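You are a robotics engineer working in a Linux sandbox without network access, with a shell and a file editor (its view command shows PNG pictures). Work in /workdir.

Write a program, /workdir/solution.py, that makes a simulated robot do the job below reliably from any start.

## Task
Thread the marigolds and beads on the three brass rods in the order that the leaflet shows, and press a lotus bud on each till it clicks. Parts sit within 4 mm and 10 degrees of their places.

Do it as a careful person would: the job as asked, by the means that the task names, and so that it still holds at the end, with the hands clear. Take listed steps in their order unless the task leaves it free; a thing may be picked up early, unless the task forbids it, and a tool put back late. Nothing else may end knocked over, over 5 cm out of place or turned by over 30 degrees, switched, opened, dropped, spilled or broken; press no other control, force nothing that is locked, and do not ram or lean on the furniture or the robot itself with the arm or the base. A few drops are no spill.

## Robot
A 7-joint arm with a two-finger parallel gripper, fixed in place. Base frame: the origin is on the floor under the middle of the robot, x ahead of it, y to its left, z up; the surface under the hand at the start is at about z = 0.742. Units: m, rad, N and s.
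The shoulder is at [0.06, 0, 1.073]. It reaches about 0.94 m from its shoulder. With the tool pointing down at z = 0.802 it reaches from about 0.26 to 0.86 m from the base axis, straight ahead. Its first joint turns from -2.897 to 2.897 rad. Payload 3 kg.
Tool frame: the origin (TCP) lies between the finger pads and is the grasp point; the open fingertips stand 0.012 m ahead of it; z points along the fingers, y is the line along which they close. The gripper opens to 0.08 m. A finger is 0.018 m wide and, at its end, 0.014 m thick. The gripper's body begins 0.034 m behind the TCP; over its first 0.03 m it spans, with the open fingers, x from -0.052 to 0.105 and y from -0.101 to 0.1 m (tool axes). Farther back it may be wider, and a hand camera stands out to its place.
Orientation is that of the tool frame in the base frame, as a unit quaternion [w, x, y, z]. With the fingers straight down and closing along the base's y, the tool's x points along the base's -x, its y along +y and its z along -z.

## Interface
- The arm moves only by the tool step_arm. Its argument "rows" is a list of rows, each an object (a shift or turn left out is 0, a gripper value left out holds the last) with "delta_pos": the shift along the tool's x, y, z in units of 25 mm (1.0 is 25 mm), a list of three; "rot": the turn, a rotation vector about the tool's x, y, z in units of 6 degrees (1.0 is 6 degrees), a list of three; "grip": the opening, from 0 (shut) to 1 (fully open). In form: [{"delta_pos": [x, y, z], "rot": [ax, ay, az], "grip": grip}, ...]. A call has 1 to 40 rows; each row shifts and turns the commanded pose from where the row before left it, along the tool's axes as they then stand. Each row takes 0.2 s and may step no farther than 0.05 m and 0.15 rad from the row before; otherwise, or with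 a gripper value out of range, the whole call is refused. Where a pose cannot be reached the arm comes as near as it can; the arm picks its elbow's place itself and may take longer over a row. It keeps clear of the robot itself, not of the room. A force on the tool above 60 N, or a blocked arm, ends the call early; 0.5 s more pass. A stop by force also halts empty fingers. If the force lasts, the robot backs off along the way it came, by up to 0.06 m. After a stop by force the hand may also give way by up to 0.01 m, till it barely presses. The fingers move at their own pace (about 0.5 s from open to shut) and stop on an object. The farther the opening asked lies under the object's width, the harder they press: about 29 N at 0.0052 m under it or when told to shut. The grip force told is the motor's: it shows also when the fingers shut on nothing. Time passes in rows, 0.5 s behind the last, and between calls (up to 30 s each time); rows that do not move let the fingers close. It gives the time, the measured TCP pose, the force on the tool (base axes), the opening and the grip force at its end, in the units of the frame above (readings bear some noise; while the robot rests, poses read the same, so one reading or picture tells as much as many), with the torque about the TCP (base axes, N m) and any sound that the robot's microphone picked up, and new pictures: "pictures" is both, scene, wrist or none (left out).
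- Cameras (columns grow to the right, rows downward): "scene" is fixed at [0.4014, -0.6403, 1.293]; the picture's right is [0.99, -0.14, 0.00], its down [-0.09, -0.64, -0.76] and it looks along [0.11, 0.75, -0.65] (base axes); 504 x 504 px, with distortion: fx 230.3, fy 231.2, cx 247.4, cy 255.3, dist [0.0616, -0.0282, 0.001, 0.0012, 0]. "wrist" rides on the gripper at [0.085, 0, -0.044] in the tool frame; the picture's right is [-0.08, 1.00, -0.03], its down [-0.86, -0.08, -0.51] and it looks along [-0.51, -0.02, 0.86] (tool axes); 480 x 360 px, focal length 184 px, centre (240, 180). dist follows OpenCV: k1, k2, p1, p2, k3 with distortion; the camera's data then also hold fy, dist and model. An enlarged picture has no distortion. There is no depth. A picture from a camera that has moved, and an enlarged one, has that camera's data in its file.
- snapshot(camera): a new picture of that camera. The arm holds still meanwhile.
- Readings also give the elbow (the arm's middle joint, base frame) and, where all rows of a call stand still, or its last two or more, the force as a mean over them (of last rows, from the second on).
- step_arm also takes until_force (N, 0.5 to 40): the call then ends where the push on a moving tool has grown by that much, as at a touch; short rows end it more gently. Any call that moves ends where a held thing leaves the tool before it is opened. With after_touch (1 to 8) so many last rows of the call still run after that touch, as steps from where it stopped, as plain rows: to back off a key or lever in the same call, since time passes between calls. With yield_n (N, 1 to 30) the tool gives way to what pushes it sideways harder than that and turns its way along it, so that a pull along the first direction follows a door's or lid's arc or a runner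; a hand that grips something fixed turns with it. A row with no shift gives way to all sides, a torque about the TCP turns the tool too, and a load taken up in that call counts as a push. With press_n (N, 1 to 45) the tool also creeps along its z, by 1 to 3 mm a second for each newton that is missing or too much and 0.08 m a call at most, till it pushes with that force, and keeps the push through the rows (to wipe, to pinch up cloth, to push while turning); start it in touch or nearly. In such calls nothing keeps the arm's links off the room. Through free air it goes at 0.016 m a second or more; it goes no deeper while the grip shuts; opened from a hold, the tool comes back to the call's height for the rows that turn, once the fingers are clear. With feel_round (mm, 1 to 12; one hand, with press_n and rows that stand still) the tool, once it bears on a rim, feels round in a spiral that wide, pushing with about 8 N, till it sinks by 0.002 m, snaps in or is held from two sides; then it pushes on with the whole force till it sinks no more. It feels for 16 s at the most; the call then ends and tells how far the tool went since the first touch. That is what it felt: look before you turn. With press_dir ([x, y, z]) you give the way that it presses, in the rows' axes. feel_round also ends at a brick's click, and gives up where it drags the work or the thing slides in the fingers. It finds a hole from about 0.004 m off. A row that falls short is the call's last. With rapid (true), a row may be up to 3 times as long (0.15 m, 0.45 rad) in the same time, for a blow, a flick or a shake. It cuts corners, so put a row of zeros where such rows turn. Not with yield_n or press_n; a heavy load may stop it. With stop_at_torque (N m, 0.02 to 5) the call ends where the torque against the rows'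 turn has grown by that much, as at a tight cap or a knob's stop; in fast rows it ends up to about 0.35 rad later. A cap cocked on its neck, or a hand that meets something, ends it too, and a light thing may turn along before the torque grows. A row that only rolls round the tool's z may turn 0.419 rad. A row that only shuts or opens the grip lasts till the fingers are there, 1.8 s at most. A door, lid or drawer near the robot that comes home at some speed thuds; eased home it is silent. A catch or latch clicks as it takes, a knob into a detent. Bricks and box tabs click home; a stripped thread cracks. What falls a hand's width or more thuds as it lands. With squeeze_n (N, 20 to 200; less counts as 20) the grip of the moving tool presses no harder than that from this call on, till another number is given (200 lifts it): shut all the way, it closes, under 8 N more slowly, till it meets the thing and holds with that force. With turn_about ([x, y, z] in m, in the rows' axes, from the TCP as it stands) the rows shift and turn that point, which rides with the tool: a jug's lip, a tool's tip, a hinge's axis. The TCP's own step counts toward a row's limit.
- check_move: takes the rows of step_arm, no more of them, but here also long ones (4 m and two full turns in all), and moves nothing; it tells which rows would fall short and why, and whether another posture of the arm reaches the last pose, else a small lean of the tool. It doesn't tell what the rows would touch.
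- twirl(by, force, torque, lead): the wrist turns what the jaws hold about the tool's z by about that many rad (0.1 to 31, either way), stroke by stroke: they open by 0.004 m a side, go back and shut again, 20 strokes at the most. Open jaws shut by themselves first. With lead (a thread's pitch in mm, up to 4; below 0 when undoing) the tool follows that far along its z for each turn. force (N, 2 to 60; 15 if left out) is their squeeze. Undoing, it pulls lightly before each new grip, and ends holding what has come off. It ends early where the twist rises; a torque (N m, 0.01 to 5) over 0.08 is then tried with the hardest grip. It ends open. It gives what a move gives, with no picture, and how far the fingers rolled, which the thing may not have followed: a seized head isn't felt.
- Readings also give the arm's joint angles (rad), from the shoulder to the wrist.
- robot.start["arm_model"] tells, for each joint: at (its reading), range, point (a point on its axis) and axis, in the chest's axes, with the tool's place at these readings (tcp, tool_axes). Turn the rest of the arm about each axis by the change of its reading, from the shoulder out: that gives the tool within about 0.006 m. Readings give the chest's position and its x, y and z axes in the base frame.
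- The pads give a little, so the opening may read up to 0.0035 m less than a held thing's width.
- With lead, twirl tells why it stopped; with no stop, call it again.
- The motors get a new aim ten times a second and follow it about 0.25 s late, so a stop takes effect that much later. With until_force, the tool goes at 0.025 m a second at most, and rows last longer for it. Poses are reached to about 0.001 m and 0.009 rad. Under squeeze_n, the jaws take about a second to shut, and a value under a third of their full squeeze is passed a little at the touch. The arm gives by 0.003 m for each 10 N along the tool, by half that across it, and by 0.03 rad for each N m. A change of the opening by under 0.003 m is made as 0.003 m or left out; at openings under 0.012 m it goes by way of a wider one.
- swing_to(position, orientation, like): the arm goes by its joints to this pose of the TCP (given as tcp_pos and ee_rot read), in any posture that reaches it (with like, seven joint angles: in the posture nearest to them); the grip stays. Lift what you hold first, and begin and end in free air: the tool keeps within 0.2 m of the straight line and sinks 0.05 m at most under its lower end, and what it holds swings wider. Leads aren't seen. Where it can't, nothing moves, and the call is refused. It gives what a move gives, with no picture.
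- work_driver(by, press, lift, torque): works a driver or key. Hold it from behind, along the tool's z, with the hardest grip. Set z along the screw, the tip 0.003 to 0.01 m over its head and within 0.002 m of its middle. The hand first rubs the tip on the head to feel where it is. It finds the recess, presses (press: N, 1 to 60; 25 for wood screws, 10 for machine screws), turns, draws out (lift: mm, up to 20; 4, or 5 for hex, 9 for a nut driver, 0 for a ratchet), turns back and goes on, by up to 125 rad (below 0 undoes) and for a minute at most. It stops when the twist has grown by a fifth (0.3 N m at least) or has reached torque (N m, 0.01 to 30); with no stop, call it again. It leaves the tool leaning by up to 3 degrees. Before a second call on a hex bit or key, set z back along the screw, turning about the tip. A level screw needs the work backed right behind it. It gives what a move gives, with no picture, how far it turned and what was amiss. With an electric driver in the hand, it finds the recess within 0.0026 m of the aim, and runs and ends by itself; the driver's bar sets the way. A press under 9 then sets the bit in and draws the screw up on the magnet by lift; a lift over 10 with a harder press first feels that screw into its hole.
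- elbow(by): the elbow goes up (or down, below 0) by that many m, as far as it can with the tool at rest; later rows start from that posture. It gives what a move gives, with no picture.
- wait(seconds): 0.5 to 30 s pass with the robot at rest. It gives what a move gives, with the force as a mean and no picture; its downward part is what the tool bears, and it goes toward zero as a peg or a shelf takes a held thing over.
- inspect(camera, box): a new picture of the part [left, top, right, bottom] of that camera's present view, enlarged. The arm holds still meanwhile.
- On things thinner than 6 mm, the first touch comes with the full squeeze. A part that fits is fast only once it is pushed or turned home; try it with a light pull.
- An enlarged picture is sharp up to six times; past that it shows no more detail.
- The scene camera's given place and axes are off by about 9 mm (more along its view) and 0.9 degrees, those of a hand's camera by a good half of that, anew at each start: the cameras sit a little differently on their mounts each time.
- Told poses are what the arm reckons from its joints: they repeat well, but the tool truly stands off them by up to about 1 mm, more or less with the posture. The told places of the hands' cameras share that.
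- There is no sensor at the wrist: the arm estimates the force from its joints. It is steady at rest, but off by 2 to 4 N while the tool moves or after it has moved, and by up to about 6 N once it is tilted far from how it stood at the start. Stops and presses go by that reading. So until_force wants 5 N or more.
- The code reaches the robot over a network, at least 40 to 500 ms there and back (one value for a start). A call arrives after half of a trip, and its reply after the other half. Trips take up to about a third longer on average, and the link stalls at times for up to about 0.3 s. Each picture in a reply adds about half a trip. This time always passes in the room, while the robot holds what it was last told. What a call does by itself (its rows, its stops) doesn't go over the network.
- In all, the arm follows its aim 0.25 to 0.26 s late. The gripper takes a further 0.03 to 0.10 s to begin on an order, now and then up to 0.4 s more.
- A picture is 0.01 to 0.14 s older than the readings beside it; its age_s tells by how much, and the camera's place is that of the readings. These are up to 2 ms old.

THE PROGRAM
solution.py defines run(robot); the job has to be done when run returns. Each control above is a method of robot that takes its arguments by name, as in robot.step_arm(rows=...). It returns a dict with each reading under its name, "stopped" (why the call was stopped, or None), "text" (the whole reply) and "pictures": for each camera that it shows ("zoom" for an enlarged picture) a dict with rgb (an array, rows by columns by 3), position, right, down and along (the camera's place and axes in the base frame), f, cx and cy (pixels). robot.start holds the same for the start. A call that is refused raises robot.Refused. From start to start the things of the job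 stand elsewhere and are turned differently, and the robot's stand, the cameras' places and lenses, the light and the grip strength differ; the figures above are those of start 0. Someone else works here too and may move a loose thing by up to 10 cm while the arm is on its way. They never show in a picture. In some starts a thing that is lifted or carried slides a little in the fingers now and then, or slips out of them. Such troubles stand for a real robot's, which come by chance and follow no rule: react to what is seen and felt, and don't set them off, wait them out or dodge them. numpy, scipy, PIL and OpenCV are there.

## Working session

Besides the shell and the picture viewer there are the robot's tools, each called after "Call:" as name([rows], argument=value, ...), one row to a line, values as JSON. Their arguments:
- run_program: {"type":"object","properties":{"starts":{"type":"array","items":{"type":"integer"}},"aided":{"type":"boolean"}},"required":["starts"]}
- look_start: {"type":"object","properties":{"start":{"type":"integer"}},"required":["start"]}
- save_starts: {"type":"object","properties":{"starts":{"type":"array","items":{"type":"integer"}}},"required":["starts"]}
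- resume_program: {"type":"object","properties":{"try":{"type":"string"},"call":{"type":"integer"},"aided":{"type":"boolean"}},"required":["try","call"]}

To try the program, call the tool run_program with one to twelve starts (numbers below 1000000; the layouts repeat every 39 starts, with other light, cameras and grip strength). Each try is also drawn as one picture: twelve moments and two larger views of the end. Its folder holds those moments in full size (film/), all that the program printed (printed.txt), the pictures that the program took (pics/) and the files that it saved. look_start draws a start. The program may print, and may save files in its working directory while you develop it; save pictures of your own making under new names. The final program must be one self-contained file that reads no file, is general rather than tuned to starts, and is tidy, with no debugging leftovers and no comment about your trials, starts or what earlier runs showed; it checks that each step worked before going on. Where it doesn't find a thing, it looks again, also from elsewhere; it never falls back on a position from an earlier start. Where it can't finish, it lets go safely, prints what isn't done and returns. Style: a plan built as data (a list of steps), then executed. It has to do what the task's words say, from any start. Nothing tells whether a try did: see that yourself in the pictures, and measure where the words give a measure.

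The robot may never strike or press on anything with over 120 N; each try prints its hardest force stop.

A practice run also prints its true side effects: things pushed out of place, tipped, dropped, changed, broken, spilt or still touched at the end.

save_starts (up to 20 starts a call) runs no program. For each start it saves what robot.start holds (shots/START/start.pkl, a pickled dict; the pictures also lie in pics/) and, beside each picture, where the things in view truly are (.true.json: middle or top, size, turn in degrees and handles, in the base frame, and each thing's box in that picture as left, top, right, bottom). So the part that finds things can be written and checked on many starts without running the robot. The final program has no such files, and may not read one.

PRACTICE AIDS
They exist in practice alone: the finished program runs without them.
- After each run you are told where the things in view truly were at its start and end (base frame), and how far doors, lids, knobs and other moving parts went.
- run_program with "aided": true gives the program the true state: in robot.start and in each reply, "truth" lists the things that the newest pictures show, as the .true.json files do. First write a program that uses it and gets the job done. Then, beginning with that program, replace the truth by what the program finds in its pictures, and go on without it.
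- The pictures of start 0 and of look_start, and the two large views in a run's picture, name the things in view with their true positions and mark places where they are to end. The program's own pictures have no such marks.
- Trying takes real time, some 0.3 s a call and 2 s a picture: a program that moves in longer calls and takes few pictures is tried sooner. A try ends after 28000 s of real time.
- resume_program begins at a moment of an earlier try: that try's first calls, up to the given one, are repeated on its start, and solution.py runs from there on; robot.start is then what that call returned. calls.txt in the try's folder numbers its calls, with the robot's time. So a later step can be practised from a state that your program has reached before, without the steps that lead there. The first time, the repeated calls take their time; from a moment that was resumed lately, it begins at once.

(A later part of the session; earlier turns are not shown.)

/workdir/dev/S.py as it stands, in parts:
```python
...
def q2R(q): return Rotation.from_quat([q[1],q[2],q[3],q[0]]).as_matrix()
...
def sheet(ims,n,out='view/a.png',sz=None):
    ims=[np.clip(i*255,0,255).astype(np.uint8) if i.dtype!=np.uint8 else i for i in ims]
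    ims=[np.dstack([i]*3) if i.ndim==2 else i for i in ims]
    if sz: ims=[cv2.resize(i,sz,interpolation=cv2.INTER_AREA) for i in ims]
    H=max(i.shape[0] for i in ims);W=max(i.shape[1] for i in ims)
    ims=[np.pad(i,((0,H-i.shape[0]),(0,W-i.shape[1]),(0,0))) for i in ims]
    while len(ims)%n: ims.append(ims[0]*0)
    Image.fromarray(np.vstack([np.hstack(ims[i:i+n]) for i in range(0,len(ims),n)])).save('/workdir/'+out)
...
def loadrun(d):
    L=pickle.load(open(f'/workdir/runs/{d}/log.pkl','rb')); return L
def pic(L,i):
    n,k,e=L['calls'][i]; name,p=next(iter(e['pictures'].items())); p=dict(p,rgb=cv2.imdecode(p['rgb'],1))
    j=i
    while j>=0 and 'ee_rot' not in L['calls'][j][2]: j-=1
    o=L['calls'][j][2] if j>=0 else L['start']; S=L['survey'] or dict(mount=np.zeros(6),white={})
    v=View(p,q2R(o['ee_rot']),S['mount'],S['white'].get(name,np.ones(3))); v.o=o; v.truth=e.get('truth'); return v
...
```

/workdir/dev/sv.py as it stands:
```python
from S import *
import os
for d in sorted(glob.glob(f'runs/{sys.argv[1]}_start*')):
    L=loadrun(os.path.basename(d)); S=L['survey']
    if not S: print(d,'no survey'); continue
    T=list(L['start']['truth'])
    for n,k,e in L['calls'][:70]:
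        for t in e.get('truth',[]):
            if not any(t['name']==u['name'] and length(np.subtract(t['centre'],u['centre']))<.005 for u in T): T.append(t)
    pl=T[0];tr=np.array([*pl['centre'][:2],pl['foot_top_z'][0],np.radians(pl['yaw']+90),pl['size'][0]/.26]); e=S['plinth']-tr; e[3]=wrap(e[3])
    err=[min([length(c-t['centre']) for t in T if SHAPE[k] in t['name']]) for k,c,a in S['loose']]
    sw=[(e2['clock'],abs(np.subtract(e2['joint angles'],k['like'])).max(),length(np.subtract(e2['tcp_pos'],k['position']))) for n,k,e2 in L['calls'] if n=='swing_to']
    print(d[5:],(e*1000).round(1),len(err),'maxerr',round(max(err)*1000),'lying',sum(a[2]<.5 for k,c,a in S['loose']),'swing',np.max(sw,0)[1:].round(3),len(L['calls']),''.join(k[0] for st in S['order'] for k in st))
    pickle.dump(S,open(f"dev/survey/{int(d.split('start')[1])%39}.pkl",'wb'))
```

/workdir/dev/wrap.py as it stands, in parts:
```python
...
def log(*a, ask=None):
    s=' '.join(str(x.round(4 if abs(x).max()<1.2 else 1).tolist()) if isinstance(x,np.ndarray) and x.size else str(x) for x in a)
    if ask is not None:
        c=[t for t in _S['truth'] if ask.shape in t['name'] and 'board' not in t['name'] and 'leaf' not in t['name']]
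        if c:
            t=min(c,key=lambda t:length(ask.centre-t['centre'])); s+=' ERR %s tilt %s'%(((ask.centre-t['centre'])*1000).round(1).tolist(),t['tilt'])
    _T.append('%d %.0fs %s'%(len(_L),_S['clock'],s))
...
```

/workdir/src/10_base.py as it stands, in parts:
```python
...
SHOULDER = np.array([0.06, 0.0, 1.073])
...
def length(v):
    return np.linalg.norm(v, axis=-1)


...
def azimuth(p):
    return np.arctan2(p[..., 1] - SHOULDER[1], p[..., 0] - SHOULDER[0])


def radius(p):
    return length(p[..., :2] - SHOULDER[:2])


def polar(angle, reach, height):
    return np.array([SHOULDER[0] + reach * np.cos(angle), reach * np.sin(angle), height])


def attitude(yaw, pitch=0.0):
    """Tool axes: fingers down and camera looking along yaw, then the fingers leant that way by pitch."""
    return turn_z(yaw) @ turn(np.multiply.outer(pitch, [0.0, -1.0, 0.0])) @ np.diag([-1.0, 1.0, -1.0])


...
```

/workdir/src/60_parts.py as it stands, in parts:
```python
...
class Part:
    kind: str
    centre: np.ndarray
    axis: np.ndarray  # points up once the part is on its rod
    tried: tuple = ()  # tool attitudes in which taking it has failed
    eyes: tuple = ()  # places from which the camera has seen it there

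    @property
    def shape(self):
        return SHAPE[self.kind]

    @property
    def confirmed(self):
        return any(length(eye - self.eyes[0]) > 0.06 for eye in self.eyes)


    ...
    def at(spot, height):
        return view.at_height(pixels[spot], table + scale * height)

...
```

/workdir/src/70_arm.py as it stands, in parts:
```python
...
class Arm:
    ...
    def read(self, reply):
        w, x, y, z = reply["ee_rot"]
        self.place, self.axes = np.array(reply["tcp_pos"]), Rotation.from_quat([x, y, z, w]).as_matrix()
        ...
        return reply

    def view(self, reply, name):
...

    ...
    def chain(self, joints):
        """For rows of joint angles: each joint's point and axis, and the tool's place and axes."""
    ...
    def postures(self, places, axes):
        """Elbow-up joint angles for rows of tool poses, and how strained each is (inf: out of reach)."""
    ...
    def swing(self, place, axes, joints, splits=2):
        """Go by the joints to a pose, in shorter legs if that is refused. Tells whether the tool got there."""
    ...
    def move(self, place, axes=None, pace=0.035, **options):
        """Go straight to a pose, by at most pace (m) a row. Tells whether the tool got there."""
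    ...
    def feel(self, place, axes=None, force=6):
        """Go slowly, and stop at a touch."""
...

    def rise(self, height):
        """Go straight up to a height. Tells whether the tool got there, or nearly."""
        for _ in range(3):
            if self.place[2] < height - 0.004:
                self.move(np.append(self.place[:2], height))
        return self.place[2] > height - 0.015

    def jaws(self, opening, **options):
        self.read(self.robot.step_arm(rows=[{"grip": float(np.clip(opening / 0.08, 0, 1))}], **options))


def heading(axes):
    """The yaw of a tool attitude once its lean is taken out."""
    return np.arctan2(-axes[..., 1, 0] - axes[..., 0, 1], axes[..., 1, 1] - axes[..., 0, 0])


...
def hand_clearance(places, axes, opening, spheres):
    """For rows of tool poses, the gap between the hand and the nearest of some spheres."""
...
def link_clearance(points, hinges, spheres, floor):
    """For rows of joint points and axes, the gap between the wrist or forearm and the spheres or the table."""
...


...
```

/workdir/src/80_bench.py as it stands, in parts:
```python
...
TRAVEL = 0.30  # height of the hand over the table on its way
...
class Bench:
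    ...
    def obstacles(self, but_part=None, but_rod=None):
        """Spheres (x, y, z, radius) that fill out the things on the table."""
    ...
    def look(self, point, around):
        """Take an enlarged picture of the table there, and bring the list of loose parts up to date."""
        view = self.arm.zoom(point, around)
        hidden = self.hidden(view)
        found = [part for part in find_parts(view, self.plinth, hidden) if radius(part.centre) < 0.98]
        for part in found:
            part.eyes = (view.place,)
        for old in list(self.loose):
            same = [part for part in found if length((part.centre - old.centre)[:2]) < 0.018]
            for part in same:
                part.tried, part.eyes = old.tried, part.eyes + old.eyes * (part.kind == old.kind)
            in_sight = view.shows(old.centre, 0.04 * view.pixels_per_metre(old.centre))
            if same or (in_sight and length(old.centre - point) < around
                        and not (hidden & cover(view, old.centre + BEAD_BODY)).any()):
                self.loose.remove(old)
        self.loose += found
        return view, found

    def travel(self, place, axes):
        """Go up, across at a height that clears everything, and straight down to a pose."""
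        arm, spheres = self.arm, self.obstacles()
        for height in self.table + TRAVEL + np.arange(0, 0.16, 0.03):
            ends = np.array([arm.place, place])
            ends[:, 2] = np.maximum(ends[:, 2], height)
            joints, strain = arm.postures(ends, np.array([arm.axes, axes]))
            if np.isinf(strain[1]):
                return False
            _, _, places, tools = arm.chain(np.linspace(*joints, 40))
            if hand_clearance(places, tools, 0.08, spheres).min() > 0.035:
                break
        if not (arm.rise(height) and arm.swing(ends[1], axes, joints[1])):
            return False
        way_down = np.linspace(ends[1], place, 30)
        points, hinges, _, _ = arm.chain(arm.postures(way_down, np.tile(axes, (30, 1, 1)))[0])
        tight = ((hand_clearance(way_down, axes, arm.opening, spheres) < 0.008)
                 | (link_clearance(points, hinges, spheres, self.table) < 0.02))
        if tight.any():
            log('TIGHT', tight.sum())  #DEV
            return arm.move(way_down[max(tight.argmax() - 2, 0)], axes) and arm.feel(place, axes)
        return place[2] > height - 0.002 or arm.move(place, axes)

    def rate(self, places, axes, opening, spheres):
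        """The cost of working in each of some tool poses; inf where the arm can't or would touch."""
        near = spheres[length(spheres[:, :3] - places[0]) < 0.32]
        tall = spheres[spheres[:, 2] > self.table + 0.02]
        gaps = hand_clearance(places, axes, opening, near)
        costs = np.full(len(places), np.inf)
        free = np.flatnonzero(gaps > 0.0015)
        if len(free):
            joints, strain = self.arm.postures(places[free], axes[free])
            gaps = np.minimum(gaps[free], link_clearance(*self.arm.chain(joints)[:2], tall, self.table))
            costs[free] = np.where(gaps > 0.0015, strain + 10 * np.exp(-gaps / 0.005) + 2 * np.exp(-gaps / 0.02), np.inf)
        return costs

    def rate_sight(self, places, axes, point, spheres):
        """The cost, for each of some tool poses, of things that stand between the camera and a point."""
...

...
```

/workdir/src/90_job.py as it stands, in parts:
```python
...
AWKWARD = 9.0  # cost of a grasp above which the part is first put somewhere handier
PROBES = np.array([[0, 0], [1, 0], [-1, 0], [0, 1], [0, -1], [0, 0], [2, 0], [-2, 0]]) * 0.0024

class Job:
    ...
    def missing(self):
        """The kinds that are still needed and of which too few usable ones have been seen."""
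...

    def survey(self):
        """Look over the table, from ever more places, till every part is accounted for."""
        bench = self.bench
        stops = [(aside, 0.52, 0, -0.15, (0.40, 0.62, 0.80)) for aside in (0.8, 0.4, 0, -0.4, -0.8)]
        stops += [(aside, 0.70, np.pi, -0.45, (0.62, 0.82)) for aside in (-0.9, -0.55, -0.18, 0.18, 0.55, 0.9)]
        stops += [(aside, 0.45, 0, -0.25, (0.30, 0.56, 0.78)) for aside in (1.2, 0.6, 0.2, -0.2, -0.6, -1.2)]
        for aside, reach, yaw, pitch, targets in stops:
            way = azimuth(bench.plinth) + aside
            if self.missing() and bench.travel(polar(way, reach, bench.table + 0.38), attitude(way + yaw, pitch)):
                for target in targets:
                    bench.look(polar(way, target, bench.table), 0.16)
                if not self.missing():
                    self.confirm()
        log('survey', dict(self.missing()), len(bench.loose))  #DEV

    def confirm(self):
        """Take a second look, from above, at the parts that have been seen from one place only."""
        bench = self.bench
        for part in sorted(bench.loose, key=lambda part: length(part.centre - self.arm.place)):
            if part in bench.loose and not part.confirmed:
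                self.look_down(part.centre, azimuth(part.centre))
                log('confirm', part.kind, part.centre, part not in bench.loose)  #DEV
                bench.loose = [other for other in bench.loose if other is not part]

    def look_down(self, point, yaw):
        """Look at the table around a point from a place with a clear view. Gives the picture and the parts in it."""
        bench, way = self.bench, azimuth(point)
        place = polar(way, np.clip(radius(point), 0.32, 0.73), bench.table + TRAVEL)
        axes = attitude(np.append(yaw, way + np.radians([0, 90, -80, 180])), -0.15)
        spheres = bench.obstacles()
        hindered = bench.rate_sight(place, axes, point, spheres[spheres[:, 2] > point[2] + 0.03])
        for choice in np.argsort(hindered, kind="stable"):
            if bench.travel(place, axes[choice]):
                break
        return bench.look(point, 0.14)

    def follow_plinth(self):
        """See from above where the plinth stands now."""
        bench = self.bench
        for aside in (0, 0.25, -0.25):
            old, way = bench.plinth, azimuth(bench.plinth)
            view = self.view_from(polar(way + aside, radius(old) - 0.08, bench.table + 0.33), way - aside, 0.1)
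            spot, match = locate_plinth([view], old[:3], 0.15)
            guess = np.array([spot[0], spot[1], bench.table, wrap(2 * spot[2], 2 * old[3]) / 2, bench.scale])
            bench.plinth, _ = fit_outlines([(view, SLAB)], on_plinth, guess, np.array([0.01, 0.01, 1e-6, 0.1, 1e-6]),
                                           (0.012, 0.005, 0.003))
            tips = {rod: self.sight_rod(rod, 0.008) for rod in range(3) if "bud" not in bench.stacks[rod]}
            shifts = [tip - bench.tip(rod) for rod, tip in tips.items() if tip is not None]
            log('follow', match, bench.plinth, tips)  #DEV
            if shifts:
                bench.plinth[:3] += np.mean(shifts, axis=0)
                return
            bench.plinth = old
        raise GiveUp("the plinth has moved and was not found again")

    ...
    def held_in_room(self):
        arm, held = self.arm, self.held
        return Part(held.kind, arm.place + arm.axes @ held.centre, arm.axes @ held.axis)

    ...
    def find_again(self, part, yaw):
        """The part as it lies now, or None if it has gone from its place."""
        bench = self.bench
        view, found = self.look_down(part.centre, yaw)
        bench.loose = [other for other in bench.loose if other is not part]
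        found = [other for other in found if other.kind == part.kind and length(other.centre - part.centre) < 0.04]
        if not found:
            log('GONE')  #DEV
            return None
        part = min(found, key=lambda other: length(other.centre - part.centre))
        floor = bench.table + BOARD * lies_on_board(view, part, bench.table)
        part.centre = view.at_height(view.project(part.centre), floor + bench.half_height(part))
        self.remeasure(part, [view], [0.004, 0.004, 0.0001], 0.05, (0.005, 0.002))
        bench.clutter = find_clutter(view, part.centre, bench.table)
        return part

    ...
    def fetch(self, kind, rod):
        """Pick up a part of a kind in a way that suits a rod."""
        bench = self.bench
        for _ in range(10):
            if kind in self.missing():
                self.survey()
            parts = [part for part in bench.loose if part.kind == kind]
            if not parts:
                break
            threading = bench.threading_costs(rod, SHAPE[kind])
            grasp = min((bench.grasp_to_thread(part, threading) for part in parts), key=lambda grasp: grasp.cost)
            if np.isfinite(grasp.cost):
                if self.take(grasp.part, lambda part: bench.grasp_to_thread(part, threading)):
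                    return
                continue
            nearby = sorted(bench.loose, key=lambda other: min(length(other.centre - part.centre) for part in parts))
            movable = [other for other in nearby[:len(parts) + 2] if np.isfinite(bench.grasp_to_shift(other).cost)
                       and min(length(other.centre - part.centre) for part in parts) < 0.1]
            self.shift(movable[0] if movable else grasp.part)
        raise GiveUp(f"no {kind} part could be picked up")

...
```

View /workdir/view/a.png

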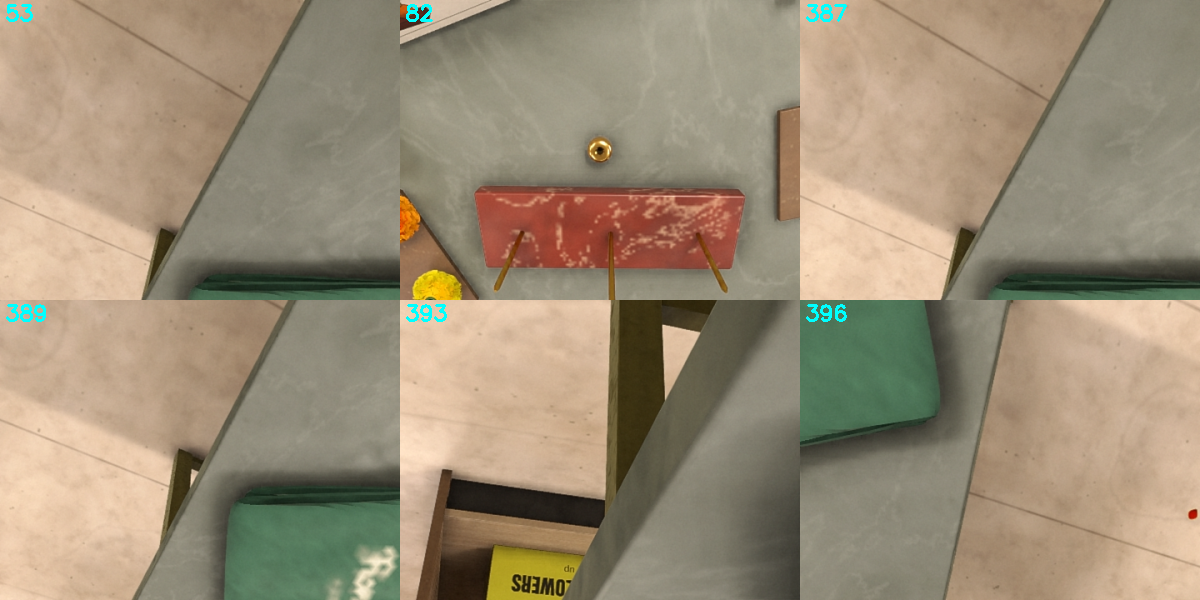

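```bash
cd /workdir && s(){ echo "== $1"; awk -v a=$2 -v b=$3 '$1>=a && $1<=b' runs/015_start$1/log.txt | cut -c1-140; }; s 1 368 380; s 15 174 186; s 16 170 182; s 20 248 260; s 23 385 397; s 12 434 442;  s 9 430 457
```

```text
== 1
370 490s tip 1 0.58 [0.1164, -0.237, 0.0]
374 494s eyelet 0.78 [-1.3, -0.3, 0.0]
374 494s tip 0 0.82 [-1.9, -1.5, 0.0]
375 494s tip 1 0.93 [-1.8, -1.3, 0.0]
376 494s eyelet 0.75 [-0.4639, -0.8253, 0.0]
376 494s tip 2 0.94 [-1.4, -0.9, 0.0]
376 494s follow 0.59275687 [0.6478, 0.2949, 0.736, 0.8404, 0.989] {0: array([0.581, 0.352, 0.857]), 1: array([0.646, 0.294, 0.925]), 2: arra
376 494s thread 0.6 48.0
379 500s tip 1 0.96 [0.0996, 0.3588, 0.0]
== 15
176 301s tip 1 0.58 [-0.4541, 0.0888, 0.0]
180 307s tip 0 0.92 [0.3472, 0.1613, 0.0]
181 307s tip 1 0.96 [-0.7563, -0.0351, 0.0]
182 307s tip 2 0.95 [-2.1, 0.0, 0.0]
182 307s follow 0.668478 [0.5613, -0.0919, 0.7422, 0.0563, 0.9579] {0: array([ 0.557, -0.008,  0.86 ]), 1: array([ 0.561, -0.092,  0.925]), 
182 307s thread 0.2 128.0
185 316s tip 1 0.91 [-0.4698, -0.2502, 0.0]
== 16
172 206s tip 1 0.66 [-0.0, -1.5, 0.0]
176 210s tip 0 0.86 [-0.4426, 0.6875, 0.0]
177 210s tip 1 0.92 [-0.2438, 0.6467, 0.0]
178 210s tip 2 0.99 [-0.6691, 0.8934, 0.0]
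178 210s follow 0.69051063 [0.5389, -0.1262, 0.7372, -0.1223, 0.9225] {0: array([ 0.548, -0.045,  0.851]), 1: array([ 0.539, -0.126,  0.913]
178 210s thread 0.3 45.0
181 214s tip 1 0.98 [0.3137, 0.0112, 0.0]
== 20
250 322s tip 1 0.64 [-1.5, -0.3, 0.0]
254 327s eyelet 0.82 [-0.4318, 0.7192, 0.0]
254 327s tip 0 0.77 [-1.4, 0.8, 0.0]
255 327s tip 1 0.98 [-1.1699, 0.597, 0.0]
256 327s tip 2 0.96 [-1.0721, 0.4314, 0.0]
256 327s follow 0.6635613 [0.5366, -0.2402, 0.7408, -0.514, 0.9776] {0: array([ 0.577, -0.164,  0.861]), 1: array([ 0.535, -0.24 ,  0.928]),
256 327s thread 0.2 69.0
259 332s tip 1 0.97 [0.1132, 0.0053, 0.0]
== 23
387 517s tip 1 0.65 [0.3041, -0.2905, 0.0]
391 521s eyelet 0.77 [-1.1055, 0.8251, 0.0]
391 521s tip 0 0.77 [-1.8, -0.2, 0.0]
392 521s tip 1 0.85 [-1.4, -0.1, 0.0]
393 521s eyelet 0.75 [0.2023, -0.2653, 0.0]
393 521s tip 2 0.91 [-0.9523, -0.0591, 0.0]
393 521s follow 0.6397992 [0.4952, 0.3612, 0.732, 0.6961, 0.9633] {0: array([0.439, 0.426, 0.85 ]), 1: array([0.494, 0.361, 0.916]), 2: arra
393 521s thread 0.6 40.0
396 525s tip 1 0.96 [0.2891, -0.009, 0.0]
== 12
438 526s LOOK AGAIN
439 526s sits 1.0 ERR [-0.4, -0.2, -0.7] tilt 0
== 9
430 538s lifted 0.0266 [0.1, 0.0, 1.7] [-0.9889, 0.007, -0.1487]
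430 538s thread 2.0 172.0
434 546s eyelet 0.68 [-1.0592, -0.2278, 0.0]
434 546s tip 1 0.56 [-1.5, 0.3, 0.0]
439 552s in hand 0.57 [-0.0175, 0.0901, 0.1369] [0.0004, -0.0074, -0.0029] ERR [0.3, -0.4, -0.4] tilt 3
442 556s ! step_arm stopped in row 3: the force on the tool changed by as much as was asked; the commanded pose now lies on the ro []
442 556s engage [0.0, 0.0] [-0.6336, -0.4131, -0.0421] 9.0 0.0266
444 556s in hand 0.55 [-1.4, -0.2, -0.1] [-0.0, 0.0008, 0.0002] ERR [0.5, -0.0, -0.5] tilt 2
447 560s ! step_arm stopped in row 3: the force on the tool changed by as much as was asked; the commanded pose now lies on the ro []
447 560s engage [2.4, 0.0] [0.3082, 0.454, 1.1841] 9.0 0.0266
449 561s in hand 0.64 [0.8732, -0.143, 0.1748] [-0.0001, -0.0036, 0.0007] ERR [0.1, 0.1, -0.6] tilt 2
452 564s engage [-2.4, 0.0] [0.2, -0.1, -9.4] 9.0 0.0266
453 566s ! step_arm stopped in row 6: the force on the tool changed by as much as was asked; the commanded pose now lies on the ro ['heard: 
453 566s press 14 True [0.2, 0.0, -1.9]
456 569s sits 0.94 ERR [-2.0, 0.8, -1.2] tilt 0
```

```bash
cd /workdir/dev; python - <<'E'
from S import *
ims=[]
for d,c in(('9',434),('9',439),('9',449),('1',370),('15',176),('16',172),('20',250),('12',436)):
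    L=loadrun('015_start'+d); v=pic(L,c-1); im=cv2.resize(v.raw,(400,300),interpolation=cv2.INTER_AREA); cv2.putText(im,d+':'+str(c),(5,20),0,.7,(0,255,255),2); ims.append(im)
sheet(ims,4)
E
grep sits ../runs/015_start12/log.txt | tail -4
```

```text
354 428s sits 0.5 0.9 ERR [-0.4, -1.0, 0.6] tilt 0
380 459s sits 1.0 ERR [-0.1, -0.5, -0.3] tilt 0
406 488s sits 1.0 ERR [-0.2, 0.2, -0.3] tilt 0
439 526s sits 1.0 ERR [-0.4, -0.2, -0.7] tilt 0Traceback (most recent call last):
  File "<stdin>", line 4, in <module>
  File "/workdir/dev/S.py", line 40, in pic
    n,k,e=L['calls'][i]; name,p=next(iter(e['pictures'].items())); p=dict(p,rgb=cv2.imdecode(p['rgb'],1))
                                ~~~~^^^^^^^^^^^^^^^^^^^^^^^^^^^^^
StopIteration
```

View /workdir/view/a.png

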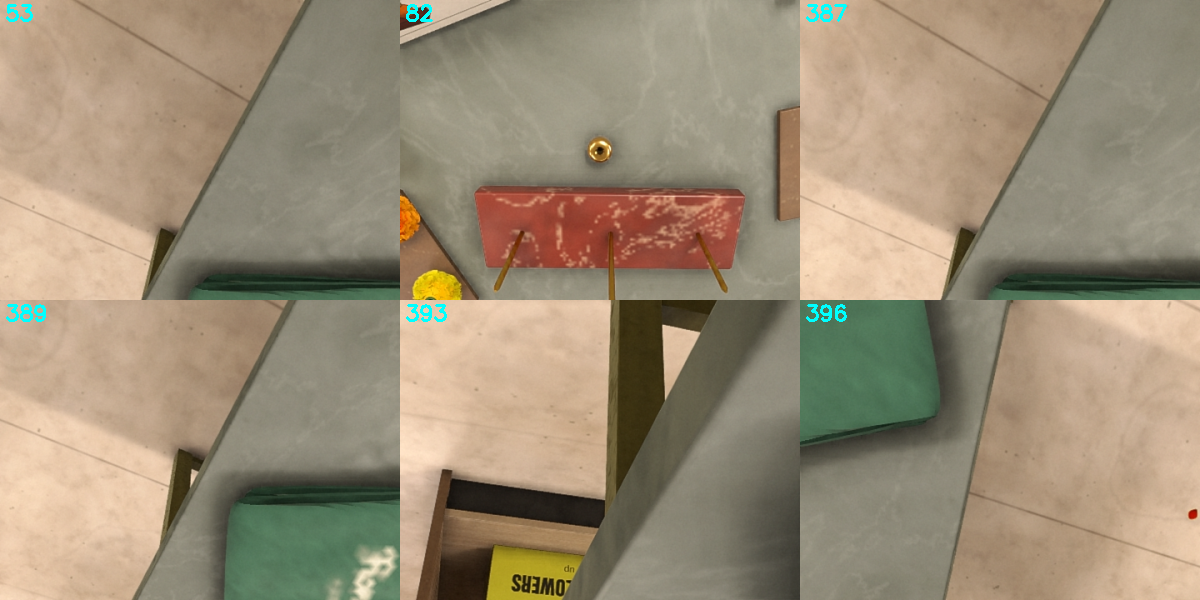

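```bash
cd /workdir/dev; cat > w.py <<'E'
from S import *
# usage: w.py RUN start:call ...   (nearest picture at or before the call)
ims=[]
for a in sys.argv[2:]:
    d,c=a.split(':'); c=int(c); L=loadrun(sys.argv[1]+'_start'+d)
    while not L['calls'][c-1][2]['pictures']: c-=1
    v=pic(L,c-1); im=cv2.resize(v.raw,(400,300),interpolation=cv2.INTER_AREA); cv2.putText(im,d+':'+str(c),(5,20),0,.7,(0,255,255),2); ims.append(im)
sheet(ims,min(len(ims),4 if len(ims)>9 or len(ims) in(4,7,8) else 3))
E
python w.py 015 9:434 9:439 9:449 1:370 15:176 16:172 20:250 12:437
```

```text
(no output)
```

View /workdir/view/a.png

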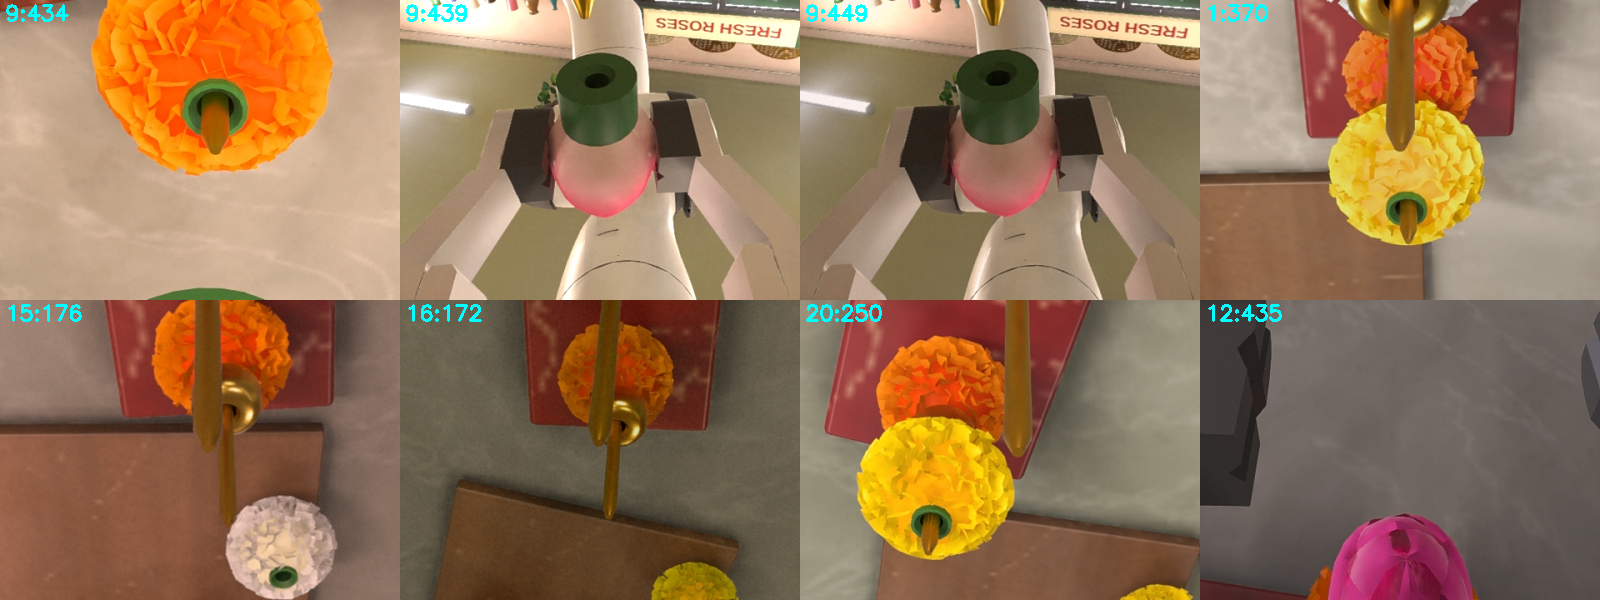

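```bash
cd /workdir; for d in runs/014_* runs/015_*; do python - $d <<'E'
import sys,re,numpy as np
out=[]
for l in open(sys.argv[1]+'/log.txt'):
    m=re.search(r'^(\d+) .*in hand ([\d.]+) (\[.*?\]) (\[.*?\]) ERR (\[.*?\]) tilt (\d+)',l)
    if m:
        d=np.array(eval(m[3]));e=np.array(eval(m[5]))
        if np.linalg.norm(d)>2 or np.linalg.norm(e[:2])>1.7 or float(m[2])<.4 or int(m[6])>4: out.append(f"{m[1]}:seen {m[2]} d{d.round(1).tolist()} e{e.tolist()} t{m[6]}")
print(sys.argv[1][5:],*out,sep='\n   ')
E
done
```

```text
014_start1
   165:seen 0.41 d[0.1, -0.1, 0.7] e[1.8, 2.3, 0.8] t0
014_start14
   135:seen 0.31 d[-0.0, -0.3, -0.5] e[0.8, -0.4, 2.4] t0
   185:seen 0.48 d[-0.3, -0.3, -0.6] e[1.4, -1.2, 2.3] t0
014_start2
   344:seen 0.59 d[-0.0, 0.3, 0.5] e[1.7, 1.1, -0.7] t0
   425:seen 0.3 d[-1.4, -1.5, 0.4] e[1.6, 0.6, 0.5] t0
   430:seen 0.32 d[-0.1, -0.8, 0.4] e[1.7, 1.2, 0.7] t3
014_start21
014_start6
   340:seen 0.67 d[-0.0, 0.0, 2.4] e[-0.1, 0.1, -0.4] t2
014_start8
   351:seen 0.85 d[-0.5, -0.0, 4.0] e[-0.2, 0.3, -1.1] t1
   376:seen 0.27 d[-0.5, -0.6, -2.0] e[-0.2, 0.7, 1.4] t0
   464:seen 0.56 d[2.5, -0.2, -1.6] e[-1.0, -0.3, 2.4] t1
015_start1
   197:seen 0.49 d[-0.1, -0.4, 1.0] e[1.2, 2.4, 0.5] t0
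   247:seen 0.28 d[-0.8, -0.5, -2.4] e[1.1, 0.1, 2.5] t0
015_start10
   137:seen 0.33 d[1.2, 0.1, 1.8] e[0.3, 1.4, -1.8] t0
   365:seen 0.25 d[-1.0, -0.5, -3.1] e[-1.0, 1.3, 3.6] t1
   370:seen 0.18 d[-0.9, 0.1, -2.4] e[-2.0, 0.8, 3.0] t2
   450:seen 0.79 d[2.1, -0.2, -0.9] e[0.0, -0.4, 2.1] t1
015_start12
   223:seen 0.66 d[0.0, -0.2, 0.6] e[-1.3, 1.6, 1.1] t0
   348:seen 0.81 d[-0.3, -0.3, -0.5] e[-2.4, -1.3, 2.0] t0
015_start13
   310:seen 0.77 d[-0.3, -0.1, -0.1] e[-1.1, -1.3, 1.6] t1
015_start14
   147:seen 0.9 d[0.3, -0.2, -0.1] e[1.3, -1.5, 1.3] t0
   172:seen 0.35 d[-0.1, -0.5, -0.7] e[1.1, -1.3, 2.3] t0
   327:seen 0.45 d[-0.3, -0.1, 0.1] e[1.2, -2.7, 2.0] t1
015_start15
   312:seen 0.53 d[-0.3, 0.2, 0.4] e[0.6, 1.7, 0.7] t0
015_start16
015_start18
   77:seen 0.33 d[-0.2, 0.5, -2.3] e[0.1, 0.2, 2.9] t0
   134:seen 0.2 d[-0.2, 0.4, -0.8] e[2.5, 1.2, 0.4] t0
   234:seen 0.31 d[0.0, 0.1, -1.4] e[-0.0, 0.0, 1.3] t0
   359:seen 0.24 d[-0.1, -1.0, 0.0] e[-1.5, -1.4, -0.3] t0
015_start20
   127:seen 0.31 d[0.0, 0.1, 0.6] e[0.6, 0.9, 2.1] t0
   227:seen 0.81 d[0.3, -0.1, 2.4] e[3.0, 1.2, -1.0] t1
015_start22
   97:seen 0.74 d[-0.6, -0.1, 0.8] e[0.9, 1.9, 0.2] t1
015_start23
   478:seen 0.73 d[2.5, -0.3, -1.0] e[0.7, -0.9, 1.9] t1
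015_start9
   274:seen 0.68 d[-0.4, 0.1, 0.5] e[3.2, -2.6, 0.6] t0
   299:seen 0.65 d[-0.4, 0.4, 0.5] e[-4.2, 1.1, 1.4] t0
```

```bash
cd /workdir/dev; awk '$1>=258 && $1<=305' ../runs/015_start9/log.txt | cut -c1-150; python - <<'E'
from S import *
L=loadrun('015_start9')
for i in list(range(266,279))+list(range(292,304)):
    nm,k,e=L['calls'][i]
    if 'tcp_pos' in e: p=np.array(e['tcp_pos']); R=q2R(e['ee_rot'])
    t=min(e['truth'],key=lambda t:length(p-t['centre']))
    print(i+1,nm,np.round(p,4),t['name'],(np.array(t['centre'])-p)@R*1000)
E
```

```text
258 310s measure yellow 0.005 0.75 [0.4938, -0.0702, 0.76] [0.0014, -0.0403, 0.9992] ERR [-0.2, -0.2, -1.0] tilt 0
258 310s grasp 3.5 [-60.0, -0.0] 0.439
262 315s measure yellow 0.007 0.77 [0.4938, -0.0703, 0.7614] [0.0054, -0.0029, 1.0] ERR [-0.2, -0.3, 0.4] tilt 0
265 318s measure yellow 0.004 0.68 [0.4938, -0.0699, 0.7614] [0.0084, -0.0271, 0.9996] ERR [-0.2, 0.1, 0.4] tilt 0
266 319s closed in [-0.0151, -0.3786, -0.1544]
268 323s lifted 0.0367 [0.3478, 0.0, -0.1551] [-0.0011, -0.0016, -1.0]
268 323s thread 0.8 84.0
272 331s tip 2 0.92 [-0.5465, 0.3311, 0.0]
274 332s in hand 0.68 [-0.4021, 0.0723, 0.4773] [-0.0233, 0.003, 0.0003] ERR [3.2, -2.6, 0.6] tilt 0
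277 337s engage [0.0, 0.0] [0.5, -0.1, -38.9] 39.1 0.0367
280 339s sits 0.56 0.93 ERR [0.3, -1.1, -0.9] tilt 0
280 339s STEP ('thread', 'white', 1)
283 344s measure white 0.005 0.88 [0.5638, -0.0858, 0.76] [0.0086, -0.0133, 0.9999] ERR [-0.2, -0.8, -1.0] tilt 0
283 344s grasp 0.9 [-80.0, -0.0] 0.511
287 351s measure white 0.007 0.82 [0.5639, -0.0852, 0.7616] [0.0009, 0.0109, 0.9999] ERR [-0.1, -0.2, 0.6] tilt 0
290 354s measure white 0.004 0.67 [0.5638, -0.0845, 0.7619] [0.0071, -0.0133, 0.9999] ERR [-0.2, 0.5, 0.9] tilt 0
291 355s closed in [-0.1624, 0.3974, -0.299]
293 358s lifted 0.0367 [-0.3983, 0.0, -0.2995] [0.0, -0.0028, -1.0]
293 358s thread 0.2 -67.0
297 364s tip 1 0.96 [0.6763, -0.8352, 0.0]
299 366s in hand 0.65 [-0.4087, 0.3713, 0.5224] [-0.0222, -0.0021, 0.0003] ERR [-4.2, 1.1, 1.4] tilt 0
302 370s engage [0.0, 0.0] [0.4, -0.0, -39.3] 39.0 0.0367
305 373s sits 0.61 0.86 ERR [-1.3, 0.2, -1.1] tilt 0
305 373s STEP ('thread', 'bead', 1)
267 step_arm [ 0.4938 -0.0702  0.7619] silk marigold [0.3495 2.4831 0.8955]
268 step_arm [ 0.4934 -0.0706  0.812 ] silk marigold [0.2243 3.9318 1.0052]
269 step_arm [ 0.493  -0.069   1.0331] silk marigold [-0.4833  4.0943  1.1015]
270 swing_to [ 0.4384 -0.3407  1.0337] silk marigold [-0.7082  4.2848  0.6919]
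271 step_arm [ 0.439  -0.3407  0.9267] silk marigold [-0.4242  4.8073  1.7   ]
272 inspect [ 0.439  -0.3407  0.9267] silk marigold [-0.4242  4.8073  2.7   ]
273 step_arm [ 0.4382 -0.3397  0.8909] silk marigold [-0.8118  4.1074  0.9   ]
274 inspect [ 0.4382 -0.3397  0.8909] silk marigold [-0.8118  4.1074  0.9   ]
275 step_arm [ 0.439  -0.3389  0.8815] silk marigold [-0.5992  4.9042  1.5   ]
276 step_arm [ 0.4386 -0.3406  0.8775] silk marigold [-0.5305  4.4089  1.5   ]
277 step_arm [ 0.439  -0.3399  0.8348] silk marigold [-0.5908  4.9052  1.8   ]
278 step_arm [ 0.439  -0.3398  0.8349] silk marigold [0.269  2.1372 8.9   ]
279 step_arm [ 0.4391 -0.3393  0.9144] silk marigold [ 0.2723  1.1072 88.4   ]
293 step_arm [ 0.5634 -0.0841  0.8118] silk marigold [-0.9316  4.5959  0.787 ]
294 step_arm [ 0.5634 -0.0833  1.0348] silk marigold [-0.7336  4.5985  1.7905]
295 swing_to [ 0.4728 -0.259   1.0342] silk marigold [-1.0297  4.1928  1.2   ]
296 step_arm [ 0.4713 -0.2613  0.9927] silk marigold [-0.7332  4.6949  1.7   ]
297 inspect [ 0.4713 -0.2613  0.9927] silk marigold [-1.7332  4.6879  1.7   ]
298 step_arm [ 0.4724 -0.2601  0.9586] silk marigold [-0.9325  4.5935  1.6   ]
299 inspect [ 0.4724 -0.2601  0.9586] silk marigold [-1.9325  4.5865  1.6   ]
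300 step_arm [ 0.4724 -0.2605  0.9488] silk marigold [-1.5325  4.5893  0.8   ]
301 step_arm [ 0.4724 -0.2603  0.9461] silk marigold [-1.7325  4.5879  1.1   ]
302 step_arm [ 0.4727 -0.2604  0.9016] silk marigold [-0.6304  4.2957  1.6   ]
303 step_arm [ 0.4726 -0.2604  0.9016] silk marigold [ 0.3901  1.4028 59.6   ]
304 step_arm [ 0.4723 -0.26    0.9818] silk marigold [ -1.012    1.6929 139.8   ]
```

```bash
cd /workdir; python - <<'E'
import glob,re,collections,numpy as np
S=collections.defaultdict(list);P=[]
for f in sorted(glob.glob('runs/01[45]_*/log.txt')):
    k=None;p=[]
    for l in open(f):
        m=re.search(r"STEP \('(\w+)', '?(\w+)",l)
        if m: k=m[2] if m[1]=='thread' else 'bud'
        m=re.search(r'sits ([\d. ]+) ERR',l)
        if m: S[k].append([float(x) for x in m[1].split()])
        m=re.search(r'press (\d+) True \[.*, (.*)\]',l)
        if m: p.append((int(m[1]),round(float(m[2]),1)))
    P.append((f[5:-8],p))
for k,v in S.items(): v=np.array(v); print(k,len(v),v.min(0),np.percentile(v,10,axis=0),v.max(0))
for p in P: print(p)
E
cd dev; python sv.py 015 | tail -15
```

```text
orange 51 [0.38 0.77] [0.4  0.88] [0.61 0.93]
bead 85 [0.82 0.  ] [0.87 0.  ] [0.99  0.014]
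yellow 52 [0.34 0.84] [0.413 0.89 ] [0.61 0.94]
white 16 [0.44 0.86] [0.495 0.865] [0.67 0.88]
bud 45 [0.86] [0.994] [1.]
('014_start1', [])
('014_start14', [])
('014_start2', [(14, -4.4), (22, -4.6), (30, -5.2)])
('014_start21', [(14, -5.6), (14, -5.3), (14, -4.5)])
('014_start6', [(14, -5.3), (14, -4.4), (14, -2.4)])
('014_start8', [(14, -5.3), (14, -5.3), (14, -1.7)])
('015_start1', [(14, -3.8), (14, -4.1), (14, -2.4)])
('015_start10', [(14, -4.6), (14, -5.2), (14, -1.5)])
('015_start12', [(14, -3.4), (14, -4.2), (14, -1.6)])
('015_start13', [(30, -3.2), (22, -3.3), (22, -5.4)])
('015_start14', [])
('015_start15', [(14, -3.7), (14, -2.3), (14, -2.4)])
('015_start16', [(14, -3.5), (14, -3.0), (14, -3.3)])
('015_start18', [(14, -2.3), (14, -2.2), (14, -3.4)])
('015_start20', [(22, -3.9), (22, -2.0), (14, -1.5)])
('015_start22', [(14, -2.7), (14, -2.4), (14, -1.5)])
('015_start23', [(14, -2.9), (14, -2.5)])
('015_start9', [(14, -1.7), (14, -1.6), (14, -1.9)])
```

```bash
cd /workdir/dev; cat sv.py; ls survey; cat u13.py
```

```text
from S import *
import os
for d in sorted(glob.glob(f'runs/{sys.argv[1]}_start*')):
    L=loadrun(os.path.basename(d)); S=L['survey']
    if not S: print(d,'no survey'); continue
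    T=list(L['start']['truth'])
    for n,k,e in L['calls'][:70]:
        for t in e.get('truth',[]):
            if not any(t['name']==u['name'] and length(np.subtract(t['centre'],u['centre']))<.005 for u in T): T.append(t)
    pl=T[0];tr=np.array([*pl['centre'][:2],pl['foot_top_z'][0],np.radians(pl['yaw']+90),pl['size'][0]/.26]); e=S['plinth']-tr; e[3]=wrap(e[3])
    err=[min([length(c-t['centre']) for t in T if SHAPE[k] in t['name']]) for k,c,a in S['loose']]
    sw=[(e2['clock'],abs(np.subtract(e2['joint angles'],k['like'])).max(),length(np.subtract(e2['tcp_pos'],k['position']))) for n,k,e2 in L['calls'] if n=='swing_to']
    print(d[5:],(e*1000).round(1),len(err),'maxerr',round(max(err)*1000),'lying',sum(a[2]<.5 for k,c,a in S['loose']),'swing',np.max(sw,0)[1:].round(3),len(L['calls']),''.join(k[0] for st in S['order'] for k in st))
    pickle.dump(S,open(f"dev/survey/{int(d.split('start')[1])%39}.pkl",'wb'))
1.pkl
14.pkl
2.pkl
21.pkl
6.pkl
7.pkl
8.pkl
from S import *
for s in map(int,sys.argv[1:]):
    b=bench_of(s); t=time.time(); th={sh:b.threading_costs(1,sh) for sh in HEIGHT}; t1=time.time()-t
    now=[b.grasp_to_thread(p,th[p.shape]).cost for p in b.loose]; t2=time.time()-t
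    loose=b.loose; b.loose=[]; b.stacks=[st+['bud'] for st in b.order]
    later=[b.grasp_to_thread(p,th[p.shape]).cost for p in loose]; b.loose=loose; b.stacks=[[],[],[]]
    print(s,round(t1,1),round(t2,1),[(p.kind,round(radius(p.centre),2).item(),round(float(n),1),round(float(l),1),round(float(b.grasp_to_shift(p).cost),1)) for p,n,l in zip(loose,now,later) if max(n,l)>5])
```

```bash
cd /workdir; PYTHONPATH=dev python dev/sv.py 015; cp -r src /tmp/src_015; python - <<'E'
def sub(p,*pairs):
    s=open(p).read()
    for a,b in zip(pairs[::2],pairs[1::2]):
        assert s.count(a)==1,(p,a[:60],s.count(a))
        s=s.replace(a,b)
    open(p,'w').write(s)
open('dev/ed.py','w').write('''def sub(p,*pairs):
    p='/workdir/src/'+p; s=open(p).read()
    for a,b in zip(pairs[::2],pairs[1::2]):
        assert s.count(a)==1,(p,a[:60],s.count(a))
        s=s.replace(a,b)
    open(p,'w').write(s)
def between(p,a,b,new):
    p='/workdir/src/'+p; s=open(p).read(); assert s.count(a)==1,(a,s.count(a)); i=s.index(a); j=s.index(b,i+1) if b else len(s)
    open(p,'w').write(s[:i]+new+s[j:])
''')
E
cd dev; python - <<'E'
from ed import *
between('70_arm.py','    def rise(self','    def jaws','''    def above(self, place, axes, height):
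        """The place over a pose at a height, drawn in where the arm would not reach; its joint angles and strain."""
        tops = np.array([polar(azimuth(place), radius(place) - drawn, max(height, place[2])) for drawn in (0, 0.02, 0.04)])
        joints, strain = self.postures(tops, np.tile(axes, (len(tops), 1, 1)))
        first = np.isfinite(strain).argmax()
        return tops[first], joints[first], strain[first]

    def rise(self, height):
        """Go up to a height. Tells whether the tool got there, or nearly."""
        top, _, _ = self.above(self.place, self.axes, height)
        for goal in [bend(self.place, top)] + [top] * 2:
            if self.place[2] < goal[2] - 0.004:
                self.move(goal)
        return self.place[2] > height - 0.015

''')
sub('70_arm.py','''def heading(axes):''','''def bend(place, top):
    """Where the way from a place to a top that is drawn in leaves the vertical."""
    if length((top - place)[:2]) < 0.001:
        return top
    return np.append(place[:2], max(place[2], top[2] - 0.15))


def heading(axes):''')
between('80_bench.py','    def travel(self','    def rate(self','''    def travel(self, place, axes):
        """Go up, across at a height that clears everything, and down to a pose. Tells whether the tool got there."""
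        arm, spheres = self.arm, self.obstacles()
        if np.isinf(arm.postures(place[None], axes[None])[1][0]):
            return False
        for height in self.table + TRAVEL + np.arange(0, 0.16, 0.03):
            top, joints, strain = arm.above(place, axes, height)
            if np.isinf(strain):
                return False
            _, _, places, tools = arm.chain(np.linspace(arm.above(arm.place, arm.axes, height)[1], joints, 40))
            if hand_clearance(places, tools, 0.08, spheres).min() > 0.035:
                break
        return (arm.rise(height) and arm.swing(top, axes, joints)
                and self.descend(bend(place, top), axes) and self.descend(place, axes))

    def descend(self, place, axes):
        """Go straight down to a pose, feeling the way where there is little room."""
        arm, spheres = self.arm, self.obstacles()
        if place[2] > arm.place[2] - 0.004:
            return True
        way = np.linspace(arm.place, place, 30)
        points, hinges, _, _ = arm.chain(arm.postures(way, np.tile(axes, (len(way), 1, 1)))[0])
        tight = ((hand_clearance(way, axes, arm.opening, spheres) < 0.008)
                 | (link_clearance(points, hinges, spheres, self.table) < 0.02))
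        if tight.any():
            log('TIGHT', tight.sum())  #DEV
            return arm.move(way[max(tight.argmax() - 2, 0)], axes) and arm.feel(place, axes)
        return arm.move(place, axes)

''')
sub('60_parts.py','''    eyes: tuple = ()  # places from which the camera has seen it there
''','''    first_eye: np.ndarray = None  # from where the camera first saw it there
    sure: bool = False  # it was seen there from a second place, too
''','''
    @property
    def confirmed(self):
        return any(length(eye - self.eyes[0]) > 0.06 for eye in self.eyes)
''','')
sub('80_bench.py','''            part.eyes = (view.place,)''','''            part.first_eye = view.place''',
'''                part.tried, part.eyes = old.tried, part.eyes + old.eyes * (part.kind == old.kind)
''','''                if part.kind == old.kind:
                    part.tried, part.first_eye = old.tried, old.first_eye
                    part.sure = old.sure or length(view.place - old.first_eye) > SECOND_SIGHT
''','''YAWS = ''','''SECOND_SIGHT = 0.06  # how far the camera has to move for a new look to confirm a part
YAWS = ''')
between('90_job.py','    def survey(self','    def follow_plinth','''    def survey(self):
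        """Look over the table, from ever more places, till every part is accounted for."""
        bench = self.bench
        for aside, reach, yaw, pitch, targets in SURVEY_STOPS:
            way = azimuth(bench.plinth) + aside
            if self.missing() and bench.travel(polar(way, reach, bench.table + 0.38), attitude(way + yaw, pitch)):
                for target in targets:
                    bench.look(polar(way, target, bench.table), 0.16)
                if not self.missing():
                    self.confirm()
        self.confirm()
        log('survey', dict(self.missing()), len(bench.loose))  #DEV

    def confirm(self):
        """Take a second look at the parts that were seen from one place only, and forget those that aren't there."""
        bench = self.bench
        for _ in range(16):
            doubtful = [part for part in bench.loose if not part.sure]
            if doubtful:
                part = min(doubtful, key=lambda part: length(part.centre - self.arm.place))
                self.look_down(part.centre, azimuth(part.centre), part.first_eye)
                log('confirm', part.kind, part.centre, [other.sure for other in bench.loose if length(other.centre - part.centre) < 0.02])  #DEV
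                bench.loose = [other for other in bench.loose if other.sure or length(other.centre - part.centre) > 0.02]
        bench.loose = [part for part in bench.loose if part.sure]

    def look_down(self, point, yaw, not_from=SHOULDER):
        """Look at the table around a point from a place with a clear view. Gives the picture and the parts in it."""
        bench, way = self.bench, azimuth(point)
        place = polar(way, np.clip(radius(point), 0.32, 0.73), bench.table + TRAVEL)
        axes = attitude(np.append(yaw, way + np.radians([0, 90, -80, 180])), -0.15)
        spheres = bench.obstacles()
        hindered = bench.rate_sight(place, axes, point, spheres[spheres[:, 2] > point[2] + 0.03])
        hindered += 4 * (length(place + axes @ self.arm.camera.place - not_from) < SECOND_SIGHT + 0.015)
        for choice in np.argsort(hindered, kind="stable"):
            if bench.travel(place, axes[choice]):
                break
        return bench.look(point, 0.14)

''')
sub('90_job.py','''PROBES = ''','''# Stops of the survey: bearing from the plinth, reach, yaw, pitch, and the reaches that are looked at.
SURVEY_STOPS = ([(aside, 0.52, 0, -0.15, (0.40, 0.62, 0.80)) for aside in (0.8, 0.4, 0, -0.4, -0.8)]
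                + [(aside, 0.70, np.pi, -0.45, (0.62, 0.82)) for aside in (-0.9, -0.55, -0.18, 0.18, 0.55, 0.9)]
                + [(aside, 0.45, 0, -0.25, (0.30, 0.56, 0.78)) for aside in (1.2, 0.6, 0.2, -0.2, -0.6, -1.2)])
PROBES = ''','''if other.kind == part.kind and length(other.centre - part.centre) < 0.04]''','''if other.sure and other.kind == part.kind and length(other.centre - part.centre) < 0.025]''',
'''        return Part(held.kind, arm.place + arm.axes @ held.centre, arm.axes @ held.axis)''','''        return Part(held.kind, arm.place + arm.axes @ held.centre, arm.axes @ held.axis, sure=True)''',
'''        for _ in range(10):
            if kind in self.missing():
''','''        for _ in range(10):
            self.confirm()
            if kind in self.missing():
''')
E
```

```text
Traceback (most recent call last):
  File "/workdir/dev/sv.py", line 1, in <module>
    from S import *
  File "/workdir/dev/S.py", line 3, in <module>
    for _f in sorted(glob.glob('/workdir/src/*.py')): exec(compile(open(_f).read(),_f,'exec'))
                                                      ~~~~^^^^^^^^^^^^^^^^^^^^^^^^^^^^^^^^^^^^
  File "/workdir/src/10_base.py", line 6, in <module>
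    import cv2
ModuleNotFoundError: No module named 'cv2'
```

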